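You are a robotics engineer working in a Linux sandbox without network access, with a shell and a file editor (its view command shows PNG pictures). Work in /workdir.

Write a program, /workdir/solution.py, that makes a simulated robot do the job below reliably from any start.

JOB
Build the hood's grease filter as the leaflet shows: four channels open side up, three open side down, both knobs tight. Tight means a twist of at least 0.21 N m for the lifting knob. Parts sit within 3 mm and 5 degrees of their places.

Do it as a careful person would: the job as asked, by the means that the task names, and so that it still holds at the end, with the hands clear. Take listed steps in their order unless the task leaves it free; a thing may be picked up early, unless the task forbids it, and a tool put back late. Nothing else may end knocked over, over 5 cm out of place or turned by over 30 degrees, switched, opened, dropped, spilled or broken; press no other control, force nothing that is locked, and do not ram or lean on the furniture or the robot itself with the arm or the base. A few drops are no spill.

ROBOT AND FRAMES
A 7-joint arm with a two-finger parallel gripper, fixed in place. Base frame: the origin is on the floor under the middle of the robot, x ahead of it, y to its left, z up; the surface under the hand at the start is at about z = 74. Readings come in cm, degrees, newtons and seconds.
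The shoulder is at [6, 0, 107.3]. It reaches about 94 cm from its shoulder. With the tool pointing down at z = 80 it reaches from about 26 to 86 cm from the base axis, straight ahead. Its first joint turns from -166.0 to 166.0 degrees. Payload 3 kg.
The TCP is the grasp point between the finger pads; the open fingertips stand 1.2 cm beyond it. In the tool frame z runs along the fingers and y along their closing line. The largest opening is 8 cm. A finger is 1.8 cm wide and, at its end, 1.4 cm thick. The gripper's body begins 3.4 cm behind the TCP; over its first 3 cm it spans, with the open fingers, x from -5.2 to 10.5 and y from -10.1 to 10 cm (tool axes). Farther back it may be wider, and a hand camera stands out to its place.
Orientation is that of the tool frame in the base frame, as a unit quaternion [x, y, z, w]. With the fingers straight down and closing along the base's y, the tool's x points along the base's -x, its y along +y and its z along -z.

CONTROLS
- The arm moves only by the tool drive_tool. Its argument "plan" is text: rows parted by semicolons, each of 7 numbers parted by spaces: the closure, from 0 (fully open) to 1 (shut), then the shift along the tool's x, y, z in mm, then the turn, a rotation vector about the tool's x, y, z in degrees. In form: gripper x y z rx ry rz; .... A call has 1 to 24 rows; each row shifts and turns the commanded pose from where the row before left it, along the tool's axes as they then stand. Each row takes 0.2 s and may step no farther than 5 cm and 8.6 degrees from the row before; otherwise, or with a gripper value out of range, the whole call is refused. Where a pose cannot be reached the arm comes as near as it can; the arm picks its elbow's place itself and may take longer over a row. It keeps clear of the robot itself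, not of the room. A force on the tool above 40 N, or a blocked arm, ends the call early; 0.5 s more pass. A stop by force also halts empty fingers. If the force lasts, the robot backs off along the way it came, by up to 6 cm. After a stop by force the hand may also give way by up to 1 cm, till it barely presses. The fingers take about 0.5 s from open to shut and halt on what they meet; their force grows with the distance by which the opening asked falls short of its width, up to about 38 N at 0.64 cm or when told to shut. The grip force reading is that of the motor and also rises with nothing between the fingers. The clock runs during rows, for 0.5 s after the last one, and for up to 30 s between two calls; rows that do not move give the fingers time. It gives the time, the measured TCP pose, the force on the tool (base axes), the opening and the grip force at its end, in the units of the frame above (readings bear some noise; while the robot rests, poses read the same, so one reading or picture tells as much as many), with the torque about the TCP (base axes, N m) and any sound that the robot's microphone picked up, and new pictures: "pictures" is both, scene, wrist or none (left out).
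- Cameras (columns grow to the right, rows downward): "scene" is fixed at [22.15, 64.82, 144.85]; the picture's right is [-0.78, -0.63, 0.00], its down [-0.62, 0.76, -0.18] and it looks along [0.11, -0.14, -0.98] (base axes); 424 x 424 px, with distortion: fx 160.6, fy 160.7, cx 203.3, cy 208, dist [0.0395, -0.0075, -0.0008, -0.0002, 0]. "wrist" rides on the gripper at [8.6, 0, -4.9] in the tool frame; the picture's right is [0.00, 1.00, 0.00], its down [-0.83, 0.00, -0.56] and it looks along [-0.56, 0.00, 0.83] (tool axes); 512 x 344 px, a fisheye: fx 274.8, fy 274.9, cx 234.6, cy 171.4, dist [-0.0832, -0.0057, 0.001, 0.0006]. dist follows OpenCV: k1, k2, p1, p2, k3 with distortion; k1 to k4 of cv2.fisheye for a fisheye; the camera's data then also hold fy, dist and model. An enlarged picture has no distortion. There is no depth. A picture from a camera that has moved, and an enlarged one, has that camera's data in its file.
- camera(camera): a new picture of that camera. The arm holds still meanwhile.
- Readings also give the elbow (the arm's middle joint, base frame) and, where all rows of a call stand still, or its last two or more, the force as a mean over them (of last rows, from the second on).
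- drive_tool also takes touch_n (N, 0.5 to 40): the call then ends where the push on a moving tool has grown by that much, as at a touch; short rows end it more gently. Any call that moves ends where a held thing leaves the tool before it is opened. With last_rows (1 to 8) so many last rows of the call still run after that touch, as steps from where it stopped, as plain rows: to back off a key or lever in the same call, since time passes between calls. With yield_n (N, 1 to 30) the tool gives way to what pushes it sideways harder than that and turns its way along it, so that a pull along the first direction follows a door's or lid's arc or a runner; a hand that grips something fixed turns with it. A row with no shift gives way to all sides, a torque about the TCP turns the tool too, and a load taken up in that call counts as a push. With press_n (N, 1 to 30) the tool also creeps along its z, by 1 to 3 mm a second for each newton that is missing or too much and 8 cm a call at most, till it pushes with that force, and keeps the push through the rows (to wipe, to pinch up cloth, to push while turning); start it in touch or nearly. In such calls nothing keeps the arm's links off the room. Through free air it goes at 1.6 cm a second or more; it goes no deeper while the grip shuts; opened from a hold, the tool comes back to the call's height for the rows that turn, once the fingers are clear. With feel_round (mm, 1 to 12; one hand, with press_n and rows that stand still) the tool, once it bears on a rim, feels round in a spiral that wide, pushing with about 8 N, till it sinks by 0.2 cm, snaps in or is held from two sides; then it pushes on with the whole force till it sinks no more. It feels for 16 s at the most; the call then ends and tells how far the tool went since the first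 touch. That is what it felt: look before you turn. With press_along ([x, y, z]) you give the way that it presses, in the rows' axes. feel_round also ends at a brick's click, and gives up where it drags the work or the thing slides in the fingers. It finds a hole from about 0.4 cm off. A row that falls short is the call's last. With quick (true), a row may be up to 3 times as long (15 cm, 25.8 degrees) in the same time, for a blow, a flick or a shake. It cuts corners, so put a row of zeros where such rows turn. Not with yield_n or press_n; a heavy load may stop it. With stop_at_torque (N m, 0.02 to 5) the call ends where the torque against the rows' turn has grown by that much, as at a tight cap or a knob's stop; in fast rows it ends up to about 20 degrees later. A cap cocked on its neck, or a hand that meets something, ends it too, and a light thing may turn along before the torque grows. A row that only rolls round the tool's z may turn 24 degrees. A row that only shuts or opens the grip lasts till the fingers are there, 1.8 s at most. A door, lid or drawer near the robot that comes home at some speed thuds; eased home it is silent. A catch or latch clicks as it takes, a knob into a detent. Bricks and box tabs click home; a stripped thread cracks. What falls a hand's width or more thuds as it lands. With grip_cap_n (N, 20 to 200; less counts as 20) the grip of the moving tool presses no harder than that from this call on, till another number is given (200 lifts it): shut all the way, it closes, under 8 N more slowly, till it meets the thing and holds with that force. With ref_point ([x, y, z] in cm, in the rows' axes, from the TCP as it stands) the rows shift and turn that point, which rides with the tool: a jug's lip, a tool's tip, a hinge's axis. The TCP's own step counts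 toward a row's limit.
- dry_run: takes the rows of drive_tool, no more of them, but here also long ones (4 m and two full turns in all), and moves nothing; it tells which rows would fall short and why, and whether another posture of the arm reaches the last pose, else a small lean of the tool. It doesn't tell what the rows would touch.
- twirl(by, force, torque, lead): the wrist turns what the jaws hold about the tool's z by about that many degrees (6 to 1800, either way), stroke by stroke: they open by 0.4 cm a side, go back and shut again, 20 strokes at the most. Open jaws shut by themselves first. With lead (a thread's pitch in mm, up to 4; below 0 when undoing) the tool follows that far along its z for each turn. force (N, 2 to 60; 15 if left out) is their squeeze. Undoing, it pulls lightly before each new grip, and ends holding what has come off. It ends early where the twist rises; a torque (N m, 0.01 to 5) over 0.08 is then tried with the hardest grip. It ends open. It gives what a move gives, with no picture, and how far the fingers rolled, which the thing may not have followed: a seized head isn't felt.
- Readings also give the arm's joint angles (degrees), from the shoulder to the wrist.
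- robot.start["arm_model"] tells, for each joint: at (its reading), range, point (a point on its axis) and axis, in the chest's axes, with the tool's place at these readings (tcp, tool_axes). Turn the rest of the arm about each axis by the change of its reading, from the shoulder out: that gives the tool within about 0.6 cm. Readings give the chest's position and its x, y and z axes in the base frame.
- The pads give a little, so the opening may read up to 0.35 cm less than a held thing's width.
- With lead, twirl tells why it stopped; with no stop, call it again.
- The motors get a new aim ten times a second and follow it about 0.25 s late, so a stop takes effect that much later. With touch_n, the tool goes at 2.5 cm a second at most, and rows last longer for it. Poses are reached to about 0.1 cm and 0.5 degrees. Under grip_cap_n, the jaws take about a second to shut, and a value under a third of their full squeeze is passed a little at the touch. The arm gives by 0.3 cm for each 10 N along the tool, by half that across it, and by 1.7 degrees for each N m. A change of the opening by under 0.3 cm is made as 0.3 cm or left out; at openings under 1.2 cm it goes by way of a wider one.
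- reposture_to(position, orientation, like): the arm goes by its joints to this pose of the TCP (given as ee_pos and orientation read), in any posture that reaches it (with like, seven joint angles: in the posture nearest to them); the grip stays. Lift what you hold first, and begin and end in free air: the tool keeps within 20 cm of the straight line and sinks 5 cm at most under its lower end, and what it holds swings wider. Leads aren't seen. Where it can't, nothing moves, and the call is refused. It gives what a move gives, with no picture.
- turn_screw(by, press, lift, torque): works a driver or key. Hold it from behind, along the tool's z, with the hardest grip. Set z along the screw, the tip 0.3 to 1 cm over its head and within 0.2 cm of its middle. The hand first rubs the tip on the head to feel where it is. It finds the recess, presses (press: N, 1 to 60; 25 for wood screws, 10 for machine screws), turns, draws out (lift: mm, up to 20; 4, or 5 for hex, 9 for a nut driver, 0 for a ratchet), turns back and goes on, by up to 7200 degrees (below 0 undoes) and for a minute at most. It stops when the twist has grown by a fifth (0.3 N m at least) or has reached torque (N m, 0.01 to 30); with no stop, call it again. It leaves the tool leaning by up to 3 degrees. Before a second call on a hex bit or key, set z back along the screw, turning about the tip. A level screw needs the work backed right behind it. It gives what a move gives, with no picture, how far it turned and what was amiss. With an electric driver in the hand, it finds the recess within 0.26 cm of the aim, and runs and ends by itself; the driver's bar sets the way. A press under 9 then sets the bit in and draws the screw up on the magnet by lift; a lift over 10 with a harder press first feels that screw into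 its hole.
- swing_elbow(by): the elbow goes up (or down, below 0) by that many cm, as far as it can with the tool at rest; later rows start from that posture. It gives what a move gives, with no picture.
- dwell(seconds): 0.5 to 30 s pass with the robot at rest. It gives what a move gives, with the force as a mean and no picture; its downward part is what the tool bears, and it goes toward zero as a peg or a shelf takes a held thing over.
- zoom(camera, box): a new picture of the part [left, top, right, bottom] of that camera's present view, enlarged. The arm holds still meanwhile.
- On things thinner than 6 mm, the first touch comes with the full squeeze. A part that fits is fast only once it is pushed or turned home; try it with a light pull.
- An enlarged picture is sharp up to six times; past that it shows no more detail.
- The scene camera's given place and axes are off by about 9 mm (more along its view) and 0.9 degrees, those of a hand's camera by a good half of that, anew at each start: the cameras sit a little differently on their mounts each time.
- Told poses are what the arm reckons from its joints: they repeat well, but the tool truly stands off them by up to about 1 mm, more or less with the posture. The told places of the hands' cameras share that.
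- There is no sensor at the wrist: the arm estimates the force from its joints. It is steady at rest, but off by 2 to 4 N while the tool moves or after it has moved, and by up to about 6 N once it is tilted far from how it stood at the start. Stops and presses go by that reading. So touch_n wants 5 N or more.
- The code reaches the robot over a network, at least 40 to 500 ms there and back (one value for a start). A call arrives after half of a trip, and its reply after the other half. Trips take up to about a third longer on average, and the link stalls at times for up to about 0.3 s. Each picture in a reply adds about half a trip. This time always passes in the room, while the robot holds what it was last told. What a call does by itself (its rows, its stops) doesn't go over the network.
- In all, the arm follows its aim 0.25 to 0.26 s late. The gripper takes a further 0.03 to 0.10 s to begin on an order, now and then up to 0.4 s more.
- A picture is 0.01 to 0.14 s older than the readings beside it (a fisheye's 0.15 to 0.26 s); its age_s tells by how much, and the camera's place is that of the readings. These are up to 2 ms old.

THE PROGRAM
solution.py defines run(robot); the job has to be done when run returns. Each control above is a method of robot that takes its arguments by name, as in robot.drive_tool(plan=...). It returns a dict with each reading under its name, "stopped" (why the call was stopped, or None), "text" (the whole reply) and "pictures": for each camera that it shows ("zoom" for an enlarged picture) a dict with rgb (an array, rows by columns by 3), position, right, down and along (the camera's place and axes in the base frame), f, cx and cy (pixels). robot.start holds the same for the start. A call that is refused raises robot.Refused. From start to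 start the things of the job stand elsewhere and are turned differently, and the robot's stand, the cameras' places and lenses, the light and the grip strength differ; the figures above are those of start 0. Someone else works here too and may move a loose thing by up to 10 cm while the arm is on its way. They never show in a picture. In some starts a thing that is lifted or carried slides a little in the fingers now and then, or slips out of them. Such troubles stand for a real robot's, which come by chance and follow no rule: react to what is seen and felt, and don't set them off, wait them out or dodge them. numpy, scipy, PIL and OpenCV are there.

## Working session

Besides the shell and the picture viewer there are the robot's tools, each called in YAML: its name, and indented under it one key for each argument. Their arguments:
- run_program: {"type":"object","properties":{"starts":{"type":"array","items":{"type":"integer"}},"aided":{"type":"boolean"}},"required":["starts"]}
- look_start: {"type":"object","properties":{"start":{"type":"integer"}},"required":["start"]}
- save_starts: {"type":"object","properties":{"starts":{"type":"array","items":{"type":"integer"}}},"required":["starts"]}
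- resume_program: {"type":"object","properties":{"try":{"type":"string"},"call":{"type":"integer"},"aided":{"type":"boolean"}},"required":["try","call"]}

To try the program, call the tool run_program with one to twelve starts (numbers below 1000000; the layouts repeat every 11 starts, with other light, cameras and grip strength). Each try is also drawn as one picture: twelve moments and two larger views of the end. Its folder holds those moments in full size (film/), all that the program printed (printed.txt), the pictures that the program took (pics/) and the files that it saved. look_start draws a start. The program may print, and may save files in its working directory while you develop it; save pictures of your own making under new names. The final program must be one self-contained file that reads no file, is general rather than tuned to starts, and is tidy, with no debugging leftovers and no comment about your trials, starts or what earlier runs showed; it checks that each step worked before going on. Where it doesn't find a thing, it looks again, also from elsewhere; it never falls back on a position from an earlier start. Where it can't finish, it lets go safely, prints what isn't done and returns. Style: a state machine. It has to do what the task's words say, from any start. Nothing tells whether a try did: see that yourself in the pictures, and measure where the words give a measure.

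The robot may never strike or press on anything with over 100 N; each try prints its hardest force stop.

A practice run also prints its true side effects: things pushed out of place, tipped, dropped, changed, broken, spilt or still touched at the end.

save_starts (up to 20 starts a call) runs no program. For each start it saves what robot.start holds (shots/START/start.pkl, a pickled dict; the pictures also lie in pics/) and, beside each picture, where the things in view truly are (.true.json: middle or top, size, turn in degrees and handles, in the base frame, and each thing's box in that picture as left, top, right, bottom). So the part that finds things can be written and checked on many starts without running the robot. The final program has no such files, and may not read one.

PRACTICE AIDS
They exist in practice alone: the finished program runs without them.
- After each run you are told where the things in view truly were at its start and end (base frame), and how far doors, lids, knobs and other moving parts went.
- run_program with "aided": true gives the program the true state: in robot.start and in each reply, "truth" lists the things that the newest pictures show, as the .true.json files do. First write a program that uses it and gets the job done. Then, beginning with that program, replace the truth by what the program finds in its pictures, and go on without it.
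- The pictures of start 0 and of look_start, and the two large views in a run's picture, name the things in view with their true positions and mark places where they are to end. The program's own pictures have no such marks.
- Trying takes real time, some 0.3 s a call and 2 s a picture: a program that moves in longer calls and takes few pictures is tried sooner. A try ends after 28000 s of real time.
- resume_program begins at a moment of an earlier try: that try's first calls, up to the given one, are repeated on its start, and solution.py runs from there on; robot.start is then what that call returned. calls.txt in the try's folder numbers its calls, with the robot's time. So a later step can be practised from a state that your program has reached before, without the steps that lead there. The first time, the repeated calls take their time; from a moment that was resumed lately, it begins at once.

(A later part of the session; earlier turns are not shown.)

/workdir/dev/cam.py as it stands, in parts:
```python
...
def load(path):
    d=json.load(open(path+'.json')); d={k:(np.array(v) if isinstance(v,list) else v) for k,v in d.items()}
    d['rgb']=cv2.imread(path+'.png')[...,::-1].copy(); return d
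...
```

```bash
cd /workdir && ls && ls dev runs shots && cat dev/base.py && cat dev/geo.py && cat dev/cam.py
```

```text
dev
pics
runs
shots
solution.py
start0
tmp
dev:
base.py
cam.py
ex1.py
ex2.py
ex3.py
ex4.py
geo.py

runs:
002_start1
003_start9
004_start9
005_start9
006_start9
007_start9

shots:
0
1
10
2
3
4
5
6
7
8
9
import numpy as np, cv2, pickle, time
from scipy.spatial.transform import Rotation as Rot
np.set_printoptions(suppress=True, linewidth=200, precision=3)

def down(yaw):
    c, s = np.cos(np.radians(yaw)), np.sin(np.radians(yaw))
    return np.array([[c, s, 0], [s, -c, 0], [0, 0, -1.0]])
def rv(R): return Rot.from_matrix(R).as_rotvec()
def mat(v): return Rot.from_rotvec(v).as_matrix()

class Arm:
    def __init__(s, robot):
        s.r = robot; s.take(robot.start); s.grip = 0.0; s.ap, s.aR = s.p.copy(), s.R.copy(); s.n = 0
    def take(s, rep):
        s.rep = rep
        s.p = np.array(rep['ee_pos'], float); s.R = Rot.from_quat(rep['orientation']).as_matrix()
        s.q = np.array(rep['joint angles'])
    def go(s, p, R, grip=None, step=4.5, ang=8.0, still=3, learn=0.3, quiet=False, **kw):
        if grip is not None: s.grip = grip
        p = np.array(p, float); v = rv(s.aR.T @ R)
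        n = int(max(1, np.ceil(np.linalg.norm(p - s.ap) / step), np.ceil(np.degrees(np.linalg.norm(v)) / ang)))
        rows = []; Rc = s.aR.copy(); d = (p - s.ap) / n
        for i in range(n):
            rows.append([s.grip, *(Rc.T @ d * 10), *np.degrees(v / n)]); Rc = Rc @ mat(v / n)
        rows += [[s.grip, 0, 0, 0, 0, 0, 0]] * still
        pic = kw.pop('pictures', None)
        for i in range(0, len(rows), 24):
            if pic and i + 24 >= len(rows): kw['pictures'] = pic
            rep = s.r.drive_tool(plan='; '.join(' '.join('%.3f' % v for v in r) for r in rows[i:i + 24]), **kw); s.n += 1
            s.take(rep)
            if rep['stopped']: break
        e = s.p - p; ea = rv(s.R @ R.T)
        if rep['stopped']:
            u = d / (np.linalg.norm(d) + 1e-9); s.ap, s.aR = p + u * (e @ u), R
            if np.linalg.norm(s.p - s.ap) > .3: s.ap, s.aR = s.p.copy(), s.R.copy()
        elif np.linalg.norm(e) > .3 or np.linalg.norm(ea) > .025: s.ap, s.aR = s.p.copy(), s.R.copy()
        else: s.ap, s.aR = p + learn * e, mat(learn * ea) @ R
        if not quiet: print(s.n, 'go', p.round(2), 'err', e.round(2), np.degrees(ea).round(2), s.q, rep['wrist_force'], rep['moment'], rep['finger_gap'], rep['grasp_force'], (rep['stopped'] or '')[:90], rep.get('sound', ''))
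        return rep
    def fine(s, p, R, L=10, tol=0.04):
        for i in range(10):
            e = s.p - p; ea = rv(s.R @ R.T)
            worst = max(np.linalg.norm((e + np.cross(ea, R[:, 0] * l))[:2]) for l in (-L, L))
            if worst < tol: break
            s.go(s.ap - .6 * e, mat(-.6 * ea) @ s.aR, learn=0, quiet=True, still=2)
        print('fine', i, round(worst, 3))
        s.ap, s.aR = np.array(p, float), R
    def travel(s, p, yaw, **kw):
        az = lambda p: np.degrees(np.arctan2(p[1], p[0] - 6))
        al = lambda y, p: (y - az(p) - 45) % 360 + 45
        y0 = np.degrees(np.arctan2(s.aR[1, 0], s.aR[0, 0])); p0 = s.ap.copy(); p = np.array(p, float)
        y0 = al(y0, p0) + az(p0); y1 = al(yaw, p) + az(p)
        if abs(y1 - y0) > 170: s.go((p0 + p) / 2, down((y0 + y1) / 2), still=0)
        return s.go(p, down(yaw), **kw)
import numpy as np; np.set_printoptions(suppress=True,linewidth=160)
import sys; sys.path.insert(0,'/workdir/dev')
from cam import *
from scipy.optimize import least_squares
from scipy.spatial.transform import Rotation as Rot
from scipy.ndimage import map_coordinates, gaussian_filter
def corr(p,x):
    R=np.c_[p['right'],p['down'],p['along']]; q=dict(p)
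    R2=R@Rot.from_rotvec(x[3:6]).as_matrix(); q['position']=p['position']+R@x[:3]
    q['right'],q['down'],q['along']=R2.T; return q
def proj(p,X):
    d=(X-p['position'])@np.c_[p['right'],p['down'],p['along']]
    if p.get('model')=='fisheye':
        r=np.hypot(d[...,0],d[...,1])+1e-12; t=np.arctan2(r,d[...,2]); k=p['dist']
        s=t*(1+k[0]*t**2+k[1]*t**4+k[2]*t**6+k[3]*t**8)/r
        return np.stack([p['f']*d[...,0]*s+p['cx'],p['fy']*d[...,1]*s+p['cy']],-1)
    z=np.maximum(d[...,2],1e-3)
    return np.stack([p['f']*d[...,0]/z+p['cx'],p['f']*d[...,1]/z+p['cy']],-1)
def hidden(c,X,boxes,eps=0.03):
    d=c-X; L=np.linalg.norm(d,axis=1); d=d/L[:,None]; d[np.abs(d)<1e-9]=1e-9
    h=np.zeros(len(X),bool)
    for b in boxes:
        lo=np.minimum(b[0],b[1])+0.01; hi=np.maximum(b[0],b[1])-0.01
        t0=(lo-X)/d; t1=(hi-X)/d
        a=np.minimum(t0,t1).max(1); e=np.maximum(t0,t1).min(1)
        h|=(e>np.maximum(a,eps))&(a<L)
    return h
def rect(x0,x1,y0,y1,z): 
    c=[(x0,y0,z),(x1,y0,z),(x1,y1,z),(x0,y1,z)]; return [(c[i],c[(i+1)%4]) for i in range(4)]
def circ(x,y,z,r,n=12):
    a=np.linspace(0,2*np.pi,n+1); c=[(x+r*np.cos(t),y+r*np.sin(t),z) for t in a]; return [(c[i],c[i+1]) for i in range(n)]
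def samples(E,counts):
    E=np.array(E,float); idx=np.repeat(np.arange(len(E)),counts)
    t=np.concatenate([(np.arange(n)+.5)/n for n in counts])
    return E[idx,0]+(E[idx,1]-E[idx,0])*t[:,None],(E[idx,1]-E[idx,0]),idx
def world(X,pose):
    return X@Rot.from_rotvec(pose[3:]).as_matrix().T+pose[:3]
def overlay(p,E,B,pose,sc=3,color=(0,255,0),img=None):
    if img is None: img=cv2.resize(p['rgb'],None,fx=sc,fy=sc,interpolation=cv2.INTER_CUBIC)
    L=np.linalg.norm(np.diff(np.array(E,float),axis=1)[:,0],axis=1)
    X,T,_=samples(E,np.ceil(L/0.12).astype(int))
    R=Rot.from_rotvec(pose[3:]).as_matrix(); c=R.T@(p['position']-pose[:3])
    X=X[~hidden(c,X,B)]; uv=(proj(p,world(X,pose))+.5)*sc-.5
    for u,v in uv:
        if 0<=u<img.shape[1] and 0<=v<img.shape[0]: cv2.circle(img,(int(round(u)),int(round(v))),1,color,-1)
    return img
def match(p,img,X,T,pose,rng):
    W=world(X,pose); uv=proj(p,W); t=proj(p,world(X+T*1e-3,pose))-uv; t/=np.linalg.norm(t,axis=1)[:,None]+1e-12
    n=np.c_[-t[:,1],t[:,0]]; s=np.arange(-rng,rng+.01,.25)
    pts=uv[:,None]+n[:,None]*s[None,:,None]
    f=lambda o:sum(map_coordinates(img,[(pts+o+k*t[:,None])[...,1],(pts+o+k*t[:,None])[...,0]],order=1) for k in(-1.5,0,1.5))/3
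    g=np.abs(f(n[:,None]*.5)-f(-n[:,None]*.5))
    i=(g*np.exp(-.5*(s/rng)**2)).argmax(1); a=np.arange(len(i))
    H,Wd=img.shape
    ok=(i>0)&(i<len(s)-1)&(g[a,i]>3)&(uv[:,0]>rng+2)&(uv[:,0]<Wd-rng-3)&(uv[:,1]>rng+2)&(uv[:,1]<H-rng-3)
    return ok,uv+n*s[i][:,None],n
def fit(model,par,free,pics,pose,cal,fitcal=True,perview=0,rngs=(8,6,4,3,2,2),chan=lambda a:a[...,2],posefree=(0,1,5)):
    par=dict(par); pose=np.array(pose,float); cal=np.array(cal,float); imgs=[gaussian_filter(chan(p['rgb'].astype(float)),.7) for p in pics]
    pv=np.zeros((len(pics),6)); posefree=list(posefree)
    for rng in rngs:
        E,B=model(par); L=np.linalg.norm(np.diff(np.array(E,float),axis=1)[:,0],axis=1); counts=np.ceil(L/0.35).astype(int)
        X,T,_=samples(E,counts); M=[]
        for p,im,v in zip(pics,imgs,pv):
            q=corr(p,cal+v); R=Rot.from_rotvec(pose[3:]).as_matrix(); c=R.T@(q['position']-pose[:3])
            ok,uv,n=match(q,im,X,T,pose,rng); ok&=~hidden(c,X,B); ok&=((world(X,pose)-q['position'])@q['along']>1); M.append((ok,uv[ok],n[ok]))
        def un(x):
            pa=dict(par); pa.update(zip(free,x[:len(free)])); k=len(free); po=pose.copy(); po[posefree]=x[k:k+len(posefree)]; k+=len(posefree)
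            ca=cal
            if fitcal: ca=x[k:k+6]; k+=6
            return pa,po,ca,(x[k:].reshape(-1,6) if perview else pv)
        def res(x):
            pa,po,ca,v=un(x); W=world(samples(model(pa)[0],counts)[0],po)
            r=np.concatenate([((proj(corr(p,ca+vv),W[ok])-uv)*n).sum(1) for p,(ok,uv,n),vv in zip(pics,M,v)])
            c=max(.6,rng/4); r=np.sign(r)*c*np.sqrt(np.log1p((r/c)**2))
            return np.concatenate([r,(v/np.array([.02]*3+[.0005]*3)).ravel()*perview,np.array([(pa[k]-par[k])*2 for k in free])])
        x0=np.r_[[par[k] for k in free],pose[posefree],cal if fitcal else [],pv.ravel() if perview else []]
        s=least_squares(res,x0,x_scale='jac',max_nfev=12)
        par,pose,cal,pv=un(s.x); print(rng,len(s.fun),'mad %.2f'%np.median(np.abs(s.fun)))
    print({k:round(float(v),3) for k,v in par.items()}); print('pose',pose[:3].round(3),np.degrees(pose[3:]).round(3)); print('cal',cal[:3].round(3),np.degrees(cal[3:]).round(3))
    if perview: print(np.c_[pv[:,:3],np.degrees(pv[:,3:])].round(3))
    return par,pose,cal,pv
import numpy as np, cv2, json
def load(path):
    d=json.load(open(path+'.json')); d={k:(np.array(v) if isinstance(v,list) else v) for k,v in d.items()}
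    d['rgb']=cv2.imread(path+'.png')[...,::-1].copy(); return d
def rays(p,uv):
    uv=np.array(uv,float).reshape(-1,1,2)
    K=np.array([[p['f'],0,p['cx']],[0,p.get('fy',p['f']),p['cy']],[0,0,1]])
    m=p.get('model')
    if m=='fisheye': n=cv2.fisheye.undistortPoints(uv,K,np.array(p['dist'],float))
    elif m=='radial': n=cv2.undistortPoints(uv,K,np.array(p['dist'],float))
    else: n=cv2.undistortPoints(uv,K,None)
    n=n.reshape(-1,2); d=n[:,:1]*p['right']+n[:,1:]*p['down']+p['along']
    return d/np.linalg.norm(d,axis=1)[:,None]
def onplane(p,uv,z):
    d=rays(p,uv); return p['position']+d*((z-p['position'][2])/d[:,2])[:,None]
def tri(obs):
    A=np.zeros((3,3));b=np.zeros(3)
    for p,uv in obs:
        d=rays(p,uv)[0]; M=np.eye(3)-np.outer(d,d); A+=M; b+=M@p['position']
    return np.linalg.solve(A,b)
```

```bash
cd /workdir && cat dev/ex3.py && cat dev/ex4.py && cat tmp/m.py && cat shots/0/pics/*true.json | head -150
```

```text
def run(robot):
    a = Arm(robot)
    F = np.array([49.34, 20.64]); FY = -3.85
    u = lambda d: np.array([np.cos(np.radians(d)), np.sin(np.radians(d))])
    off = np.array([-.12, -.12])
    def truth(names):
        print('   TRUTH', [(t['name'][:8], t['centre'], t['yaw'], t['tilt'], t['foot_top_z']) for t in a.rep['truth'] if t['name'].split()[-1] in names and np.linalg.norm(np.array(t['centre'][:2]) - a.p[:2]) < 14])
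    def pick(c, yaw, dx, dy, z, gap, name):
        R = down(yaw); p = np.array(c) + R[:2, 0] * dx + R[:2, 1] * dy
        a.travel([*p, 85], yaw, grip=1 - gap / 8, pictures='wrist')
        a.go([*p, 79], R, pictures='wrist')
        a.go([*p, z], R, touch_n=7); a.fine(np.array([*p, z]), R, 0, .05)
        a.go(a.ap, a.aR, grip=1.0, pictures='wrist'); ex = (a.p[:2] - p) @ R[:2, 0]
        a.go([*p, 84], R, pictures='wrist'); truth(name)
        return dx + ex, a.rep['finger_gap']
    def place(x, y, yaw, dx, dy, zs, gap, name):
        R = down(FY + yaw); p = F + x * u(FY) + y * u(FY + 90) + R[:2, 0] * dx + R[:2, 1] * dy
        a.travel([*p, 84], FY + yaw, pictures='wrist'); truth(name)
        a.go([*p, zs[0]], R, pictures='wrist'); a.fine(np.array([*p, zs[0]]), R)
        a.go([*p, zs[1]], R, touch_n=7, step=.3, pictures='wrist'); truth(name)
        if gap is None: return p, R
        a.go(a.ap, a.aR, grip=1 - gap / 8)
        a.go([*p, 88], R, pictures='wrist'); truth(name)
    ch = ['channel', 'frame']
    dx, _ = pick(np.array([44.2, -7.5]) + off, 182, 2, 1.94, 75.6, 1.0, ch); place(3, 0, 270, dx, -1.94 * -1 if False else 1.94, (79.8, 75.4), 1.25, ch) if False else None
    place(-3, 0, 270, dx, 1.94, (79.8, 75.4), 1.25, ch)
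    dx, _ = pick(np.array([45.0, 37.7]) + off, 178, 2, 1.94, 75.6, 1.0, ch); place(3, 0, 90, dx, 1.94, (79.8, 75.4), 1.25, ch)
    dx, _ = pick(np.array([42.4, 55.2]) + off * 1.5, 170, 2, 1.94, 75.6, 1.0, ch); place(9, 0, 270, dx, 1.94, (79.8, 75.4), 1.25, ch)
    dx, _ = pick(np.array([37.4, 73.1]) + off * 1.5, 256, 2, 1.94, 75.6, 1.0, ch); place(-9, 0, 90, dx, 1.94, (79.8, 75.4), 1.25, ch)
    dx, _ = pick([58.794, 50.226], 270.1, 3, 0, 75.6, 2.6, ['comb']); place(0, 6, 180, dx, 0, (79.6, 77.0), 2.2, ['comb', 'frame'])
    # far comb: end grip with a lean
    c = np.array([73.9, 52.0]) + off * 2; R = down(163); p = c + R[:2, 0] * 11
    az = np.arctan2(p[1], p[0] - 6); Rt = mat(np.radians(-10) * np.array([-np.sin(az), np.cos(az), 0])) @ R
    a.travel([*(p - 4 * u(np.degrees(az))), 84], 163, grip=1 - 3 / 8); a.go([*p, 80], Rt, pictures='wrist'); a.go([*p, 75.7], Rt, touch_n=7, pictures='wrist')
    a.go(a.ap, a.aR, grip=1.0); a.go([*p, 79], Rt, pictures='both'); truth(['comb'])
    q = p + [-9, -4]; a.go([*q, 79], R, pictures='wrist'); truth(['comb']); a.go([*q, 75.4], R, touch_n=6, step=.3); a.go(a.ap, a.aR, grip=.6); a.go([*q, 85], R, pictures='both')
    t = [t for t in a.rep['truth'] if 'comb' in t['name'] and t['centre'][2] < 75.5][0]; print(t)
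    dx, _ = pick(np.array(t['centre'][:2]) + off * 1.7, t['yaw'] % 180, 3, 0, 75.6, 2.6, ['comb']); place(0, -6, 180, dx, 0, (79.6, 77.0), 2.2, ['comb', 'frame'])
    for c, yaw, x in (([45.0, -0.2], 181, 0), ([45.2, 46.3], 188, 6), ([45.1, -15.3], 172, -6)):
        dx, _ = pick(np.array(c) + off, yaw, 2, 0, 75.6, 5.0, ch); place(x, 0, 270, dx, 0, (79.8, 77.5), 4.6, ch)
    dx, _ = pick([58.774, -12.718], 89.7, 2.2, 0, 75.3, 5.0, ['rail']); place(0, 10.1, 180, dx, 0, (82.1, 78.9), 4.6, ['rail', 'frame'])
    dx, _ = pick(np.array([73.2, -16.3]) + [-.15, 0], 75, 2.2, 0, 75.3, 5.0, ['rail']); place(0, -10.1, 0, dx, 0, (82.1, 78.9), 4.6, ['rail', 'frame'])
    dx, _ = pick(np.array([44.1, -28.4]) + [-.1, 0], 180, 0, 0, 75.7, 4.2, ['knob']); p, R = place(0, 10.8, 180, dx, 0, (82.6, 80.3), None, ['knob', 'frame'])
    r = robot.twirl(by=720, lead=1.0, force=15, torque=0.28); print(r['text']); print(r.keys())
    r = robot.camera(camera='wrist'); print(r['truth'])
def run(robot):
    a = Arm(robot)
    F = np.array([49.34, 20.64]); FY = -3.85
    u = lambda d: np.array([np.cos(np.radians(d)), np.sin(np.radians(d))])
    off = np.array([-.12, -.12])
    def truth(names):
        print('   TRUTH', [(t['name'][:8], t['centre'], t['yaw'], t['tilt'], t['foot_top_z']) for t in a.rep['truth'] if t['name'].split()[-1] in names and np.linalg.norm(np.array(t['centre'][:2]) - a.p[:2]) < 14])
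    def pick(c, yaw, dx, dy, z, gap, name):
        R = down(yaw); p = np.array(c) + R[:2, 0] * dx + R[:2, 1] * dy
        a.travel([*p, 85], yaw, grip=1 - gap / 8, pictures='wrist')
        a.go([*p, 79], R, pictures='wrist')
        a.go([*p, z], R, touch_n=7); a.fine(np.array([*p, z]), R, 0, .05)
        a.go(a.ap, a.aR, grip=1.0, pictures='wrist'); ex = (a.p[:2] - p) @ R[:2, 0]
        a.go([*p, 84], R, pictures='wrist'); truth(name)
        return dx + ex, a.rep['finger_gap']
    def place(x, y, yaw, dx, dy, zs, gap, name):
        R = down(FY + yaw); p = F + x * u(FY) + y * u(FY + 90) + R[:2, 0] * dx + R[:2, 1] * dy
        a.travel([*p, 84], FY + yaw, pictures='wrist'); truth(name)
        a.go([*p, zs[0]], R, pictures='wrist'); a.fine(np.array([*p, zs[0]]), R)
        a.go([*p, zs[1]], R, touch_n=7, step=.3, pictures='wrist'); truth(name)
        if gap is None: return p, R
        a.go(a.ap, a.aR, grip=1 - gap / 8)
        a.go([*p, 88], R, pictures='wrist'); truth(name)

    a.grip = 1 - 4.6 / 8
    r = robot.swing_elbow(by=15); a.take(r); print(r['text'])
    a.go([45, 10, 88], down(176))
    dx, _ = pick(np.array([44.1, -28.4]) + [-.1, 0], 180, 0, 0, 75.7, 4.2, ['knob'])
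    r = robot.swing_elbow(by=15); a.take(r); print(r['text'])
    p, R = place(0, 10.8, 180, dx, 0, (82.6, 80.3), None, ['knob', 'frame'])
    for by in (180, 360, 720, 1800, 1800, 1800, 1800):
        r = robot.twirl(by=by, lead=1.0, force=15, torque=0.28); print(r['text'].replace('\n', ' | '))
        a.take(r); a.rep = robot.camera(camera='wrist'); truth(['knob', 'frame'])
        if r['stopped']: break
    a.ap, a.aR = a.p.copy(), a.R.copy()
    a.go(a.p + [0, 0, 6], a.R, grip=.4, pictures='both')
import sys, cv2, numpy as np
# usage: m.py out ncols scale files...
out=sys.argv[1]; n=int(sys.argv[2]); sc=float(sys.argv[3])
L=[cv2.imread(f) for f in sys.argv[4:]]
L=[cv2.resize(a,None,fx=sc,fy=sc,interpolation=cv2.INTER_CUBIC if sc>1 else cv2.INTER_AREA) for a in L]
h=max(a.shape[0] for a in L);w=max(a.shape[1] for a in L)
R=(len(L)+n-1)//n
M=np.zeros((R*h,n*w,3),np.uint8)
for i,a in enumerate(L):
    M[i//n*h:i//n*h+a.shape[0],i%n*w:i%n*w+a.shape[1]]=a
cv2.imwrite(out,M)
{"time_s": 0.0, "things": [{"name": "filter frame", "centre": [34.3, 46.3, 77.2], "size": [26.2, 23.8, 6.5], "yaw": -140.0, "tilt": 0, "foot_top_z": [74.0, 80.5], "box": [182, 161, 244, 216]}, {"name": "baffle channel", "centre": [14.5, 54.8, 74.8], "size": [4.0, 19.1, 1.6], "yaw": -26.0, "tilt": 0, "foot_top_z": [74.0, 75.6], "box": [214, 218, 257, 245]}, {"name": "baffle channel", "centre": [46.3, 21.9, 74.8], "size": [4.0, 19.1, 1.6], "yaw": -44.0, "tilt": 0, "foot_top_z": [74.0, 75.6], "box": [204, 130, 244, 144]}, {"name": "baffle channel", "centre": [2.5, 65.2, 74.8], "size": [4.0, 19.1, 1.6], "yaw": -42.0, "tilt": 0, "foot_top_z": [74.0, 75.6], "box": [220, 260, 268, 278]}, {"name": "baffle channel", "centre": [-2.7, 79.5, 74.8], "size": [4.0, 19.1, 1.6], "yaw": 24.0, "tilt": 0, "foot_top_z": [74.0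, 75.6], "box": [223, 280, 244, 336]}, {"name": "baffle channel", "centre": [41.6, 26.0, 74.8], "size": [4.0, 19.1, 1.6], "yaw": 138.0, "tilt": 180, "foot_top_z": [74.0, 75.6], "box": [206, 141, 247, 157]}, {"name": "baffle channel", "centre": [8.8, 61.2, 74.8], "size": [4.0, 19.1, 1.6], "yaw": 135.0, "tilt": 180, "foot_top_z": [74.0, 75.6], "box": [215, 244, 261, 259]}, {"name": "baffle channel", "centre": [52.3, 14.7, 74.8], "size": [4.0, 19.1, 1.6], "yaw": 141.0, "tilt": 180, "foot_top_z": [74.0, 75.6], "box": [203, 111, 243, 129]}, {"name": "spacer comb", "centre": [18.3, 76.2, 74.8], "size": [25.4, 1.4, 1.7], "yaw": -49.0, "tilt": 0, "foot_top_z": [74.0, 75.7], "box": [195, 235, 201, 299]}, {"name": "end rail", "centre": [60.3, 30.4, 74.4], "size": [25.4, 3.6, 0.9], "yaw": -46.0, "tilt": 0, "foot_top_z": [74.0, 74.9], "box": [185, 111, 197, 159]}, {"name": "spacer comb", "centre": [30.3, 82.6, 74.8], "size": [25.4, 1.4, 1.7], "yaw": 148.0, "tilt": 0, "foot_top_z": [74.0, 75.7], "box": [157, 230, 178, 290]}, {"name": "end rail", "centre": [65.9, 35.5, 74.4], "size": [25.4, 3.6, 0.9], "yaw": -47.0, "tilt": 0, "foot_top_z": [74.0, 74.9], "box": [171, 112, 181, 160]}, {"name": "lifting knob", "centre": [71.3, 10.6, 74.9], "size": [3.0, 3.0, 1.8], "yaw": 57.0, "tilt": 0, "foot_top_z": [74.0, 75.8], "box": [196, 90, 202, 97]}, {"name": "lifting knob", "centre": [64.6, 15.7, 74.9], "size": [3.0, 3.0, 1.8], "yaw": -148.0, "tilt": 0, "foot_top_z": [74.0, 75.8], "box": [199, 104, 206, 112]}]}{"time_s": 0.0, "things": [{"name": "filter frame", "centre": [34.3, 46.3, 77.2], "size": [26.2, 23.8, 6.5], "yaw": -140.0, "tilt": 0, "foot_top_z": [74.0, 80.5], "box": [192, 67, 396, 272]}, {"name": "baffle channel", "centre": [14.5, 54.8, 74.8], "size": [4.0, 19.1, 1.6], "yaw": -26.0,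 "tilt": 0, "foot_top_z": [74.0, 75.6], "box": [312, 10, 429, 114]}, {"name": "baffle channel", "centre": [46.3, 21.9, 74.8], "size": [4.0, 19.1, 1.6], "yaw": -44.0, "tilt": 0, "foot_top_z": [74.0, 75.6], "box": [114, 200, 210, 267]}, {"name": "baffle channel", "centre": [2.5, 65.2, 74.8], "size": [4.0, 19.1, 1.6], "yaw": -42.0, "tilt": 0, "foot_top_z": [74.0, 75.6], "box": [376, -59, 470, 71]}, {"name": "baffle channel", "centre": [-2.7, 79.5, 74.8], "size": [4.0, 19.1, 1.6], "yaw": 24.0, "tilt": 0, "foot_top_z": [74.0, 75.6], "box": [429, -25, 491, 50]}, {"name": "baffle channel", "centre": [41.6, 26.0, 74.8], "size": [4.0, 19.1, 1.6], "yaw": 138.0, "tilt": 180, "foot_top_z": [74.0, 75.6], "box": [129, 179, 232, 251]}, {"name": "baffle channel", "centre": [8.8, 61.2, 74.8], "size": [4.0, 19.1, 1.6], "yaw": 135.0, "tilt": 180, "foot_top_z": [74.0, 75.6], "box": [361, -32, 451, 99]}, {"name": "baffle channel", "centre": [52.3, 14.7, 74.8], "size": [4.0, 19.1, 1.6], "yaw": 141.0, "tilt": 180, "foot_top_z": [74.0, 75.6], "box": [92, 223, 181, 279]}, {"name": "spacer comb", "centre": [18.3, 76.2, 74.8], "size": [25.4, 1.4, 1.7], "yaw": -49.0, "tilt": 0, "foot_top_z": [74.0, 75.7], "box": [400, 35, 502, 157]}, {"name": "end rail", "centre": [60.3, 30.4, 74.4], "size": [25.4, 3.6, 0.9], "yaw": -46.0, "tilt": 0, "foot_top_z": [74.0, 74.9], "box": [171, 247, 265, 300]}, {"name": "spacer comb", "centre": [30.3, 82.6, 74.8], "size": [25.4, 1.4, 1.7], "yaw": 148.0, "tilt": 0, "foot_top_z": [74.0, 75.7], "box": [420, 101, 492, 210]}, {"name": "end rail", "centre": [65.9, 35.5, 74.4], "size": [25.4, 3.6, 0.9], "yaw": -47.0, "tilt": 0, "foot_top_z": [74.0, 74.9], "box": [194, 264, 287, 309]}, {"name": "lifting knob", "centre": [71.3, 10.6, 74.9], "size": [3.0, 3.0, 1.8], "yaw": 57.0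, "tilt": 0, "foot_top_z": [74.0, 75.8], "box": [135, 291, 149, 303]}, {"name": "lifting knob", "centre": [64.6, 15.7, 74.9], "size": [3.0, 3.0, 1.8], "yaw": -148.0, "tilt": 0, "foot_top_z": [74.0, 75.8], "box": [147, 279, 161, 292]}]}
```

View /workdir/start0/pics/000_wrist.png

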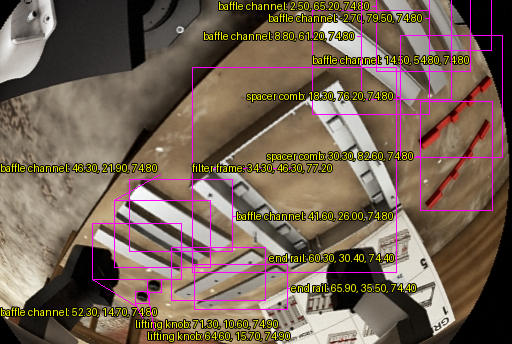

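```bash
cd /workdir && ls runs/006_start9 runs/006_start9/pics | head -40; python3 -c "
import pickle
d=pickle.load(open('shots/3/start.pkl','rb'))
print(d.keys()); print(d['text']); print(d['arm_model'])
"; ls shots/3 shots/3/pics; python3 -c "import scipy,cv2,numpy,sys;print(scipy.__version__,cv2.__version__,numpy.__version__,sys.version)"
```

```text
runs/006_start9:
calls.txt
film
film.png
pics
printed.txt
solution.py

runs/006_start9/pics:
000_scene.json
000_scene.png
000_wrist.json
000_wrist.png
001_wrist.json
001_wrist.png
002_wrist.json
002_wrist.png
005_wrist.json
005_wrist.png
006_wrist.json
006_wrist.png
007_wrist.json
007_wrist.png
009_wrist.json
009_wrist.png
017_wrist.json
017_wrist.png
020_wrist.json
020_wrist.png
021_wrist.json
021_wrist.png
023_wrist.json
023_wrist.png
025_wrist.json
025_wrist.png
027_wrist.json
027_wrist.png
028_wrist.json
028_wrist.png
030_wrist.json
dict_keys(['stopped', 'text', 'time_s', 'ee_pos', 'orientation', 'wrist_force', 'moment', 'finger_gap', 'grasp_force', 'joint angles', 'elbow', 'chest position', 'chest axes', 'pictures', 'arm_model'])
time_s: 0.0
ee_pos: [44.02, 20.44, 103.64]
orientation: [0.0, 1.0, 0.0, 0.0]
wrist_force: [0.0, 0.0, 0.0]
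moment: [0.0, 0.0, 0.0]
finger_gap: 7.99
grasp_force: 0.1
joint angles: [26.9, -17.6, 1.3, 143.1, 0.5, 54.5, 27.8]
elbow: [4.4, -0.61, 139.9]
chest position: [-0.0, 0.01, 107.28]
chest axes: [[1.0, 0.0004, 0.0], [-0.0004, 1.0, 0.0], [0.0, 0.0, 1.0]]
{'at': [26.87, -17.63, 1.33, 143.11, 0.52, 54.49, 27.85], 'range': [[-164.0, 164.0], [-99.0, 99.0], [-164.0, 164.0], [6.0, 174.0], [-164.0, 164.0], [-33.0, 179.0], [-209.0, 119.0]], 'point': [[6.0, 0.0, 0.0], [6.0, 0.0, 0.0], [-2.54, -4.33, 30.12], [4.39, -0.6, 32.61], [36.23, 16.31, 17.04], [36.23, 16.31, 17.04], [44.02, 20.42, 6.35]], 'axis': [[0.0, 0.0, 1.0], [-0.452, 0.892, 0.0], [-0.2702, -0.1369, 0.953], [-0.4716, 0.8818, -0.007], [0.72, 0.3804, -0.5804], [-0.4669, 0.8843, 0.0004], [0.0002, 0.0006, -1.0]], 'slides': [False, False, False, False, False, False, False], 'tcp': [44.02, 20.43, -3.65], 'tool_axes': [[-1.0, 0.0002, -0.0002], [0.0002, 1.0, 0.0006], [0.0002, 0.0006, -1.0]]}
shots/3:
pics
start.pkl

shots/3/pics:
000_scene.json
000_scene.png
000_wrist.json
000_wrist.png
1.16.1 4.12.0 2.3.5 3.13.15 (main, Aug  5 2026, 12:25:43) [GCC 15.3.0]
```

```bash
cd /workdir && ls runs/006_start9/pics/*wrist.png | tr '\n' ' ' | sed 's/runs\/006_start9\/pics\///g; s/_wrist.png//g'; echo; P=runs/006_start9/pics; python3 tmp/m.py tmp/a.png 3 1.3 $P/001_wrist.png $P/002_wrist.png $P/005_wrist.png $P/006_wrist.png $P/007_wrist.png $P/009_wrist.png $P/017_wrist.png $P/020_wrist.png $P/021_wrist.png; for i in 0 1 2 3 4 5 6 7 8 9 10; do echo shots/$i/pics/000_wrist.png; done | xargs python3 tmp/m.py tmp/b.png 4 1
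```

```text
000 001 002 005 006 007 009 017 020 021 023 025 027 028 030 033 036 037 039 045 046 048 049 051 054 055 057 059 061 064 065 068 071 074 075 078 079 080 082 094 097 099 100 103 104 107 108 109 111 112 114 115 117 120 121 122 124 126 127 128 129 132 133 134 140 141 142 143 144 147 148 149 151 153 154 155 162 164 166 167 172 173 174 175 187 190 191 192 194 195 198 199 211 213 215 216 219 220 221 222 228 231 
```

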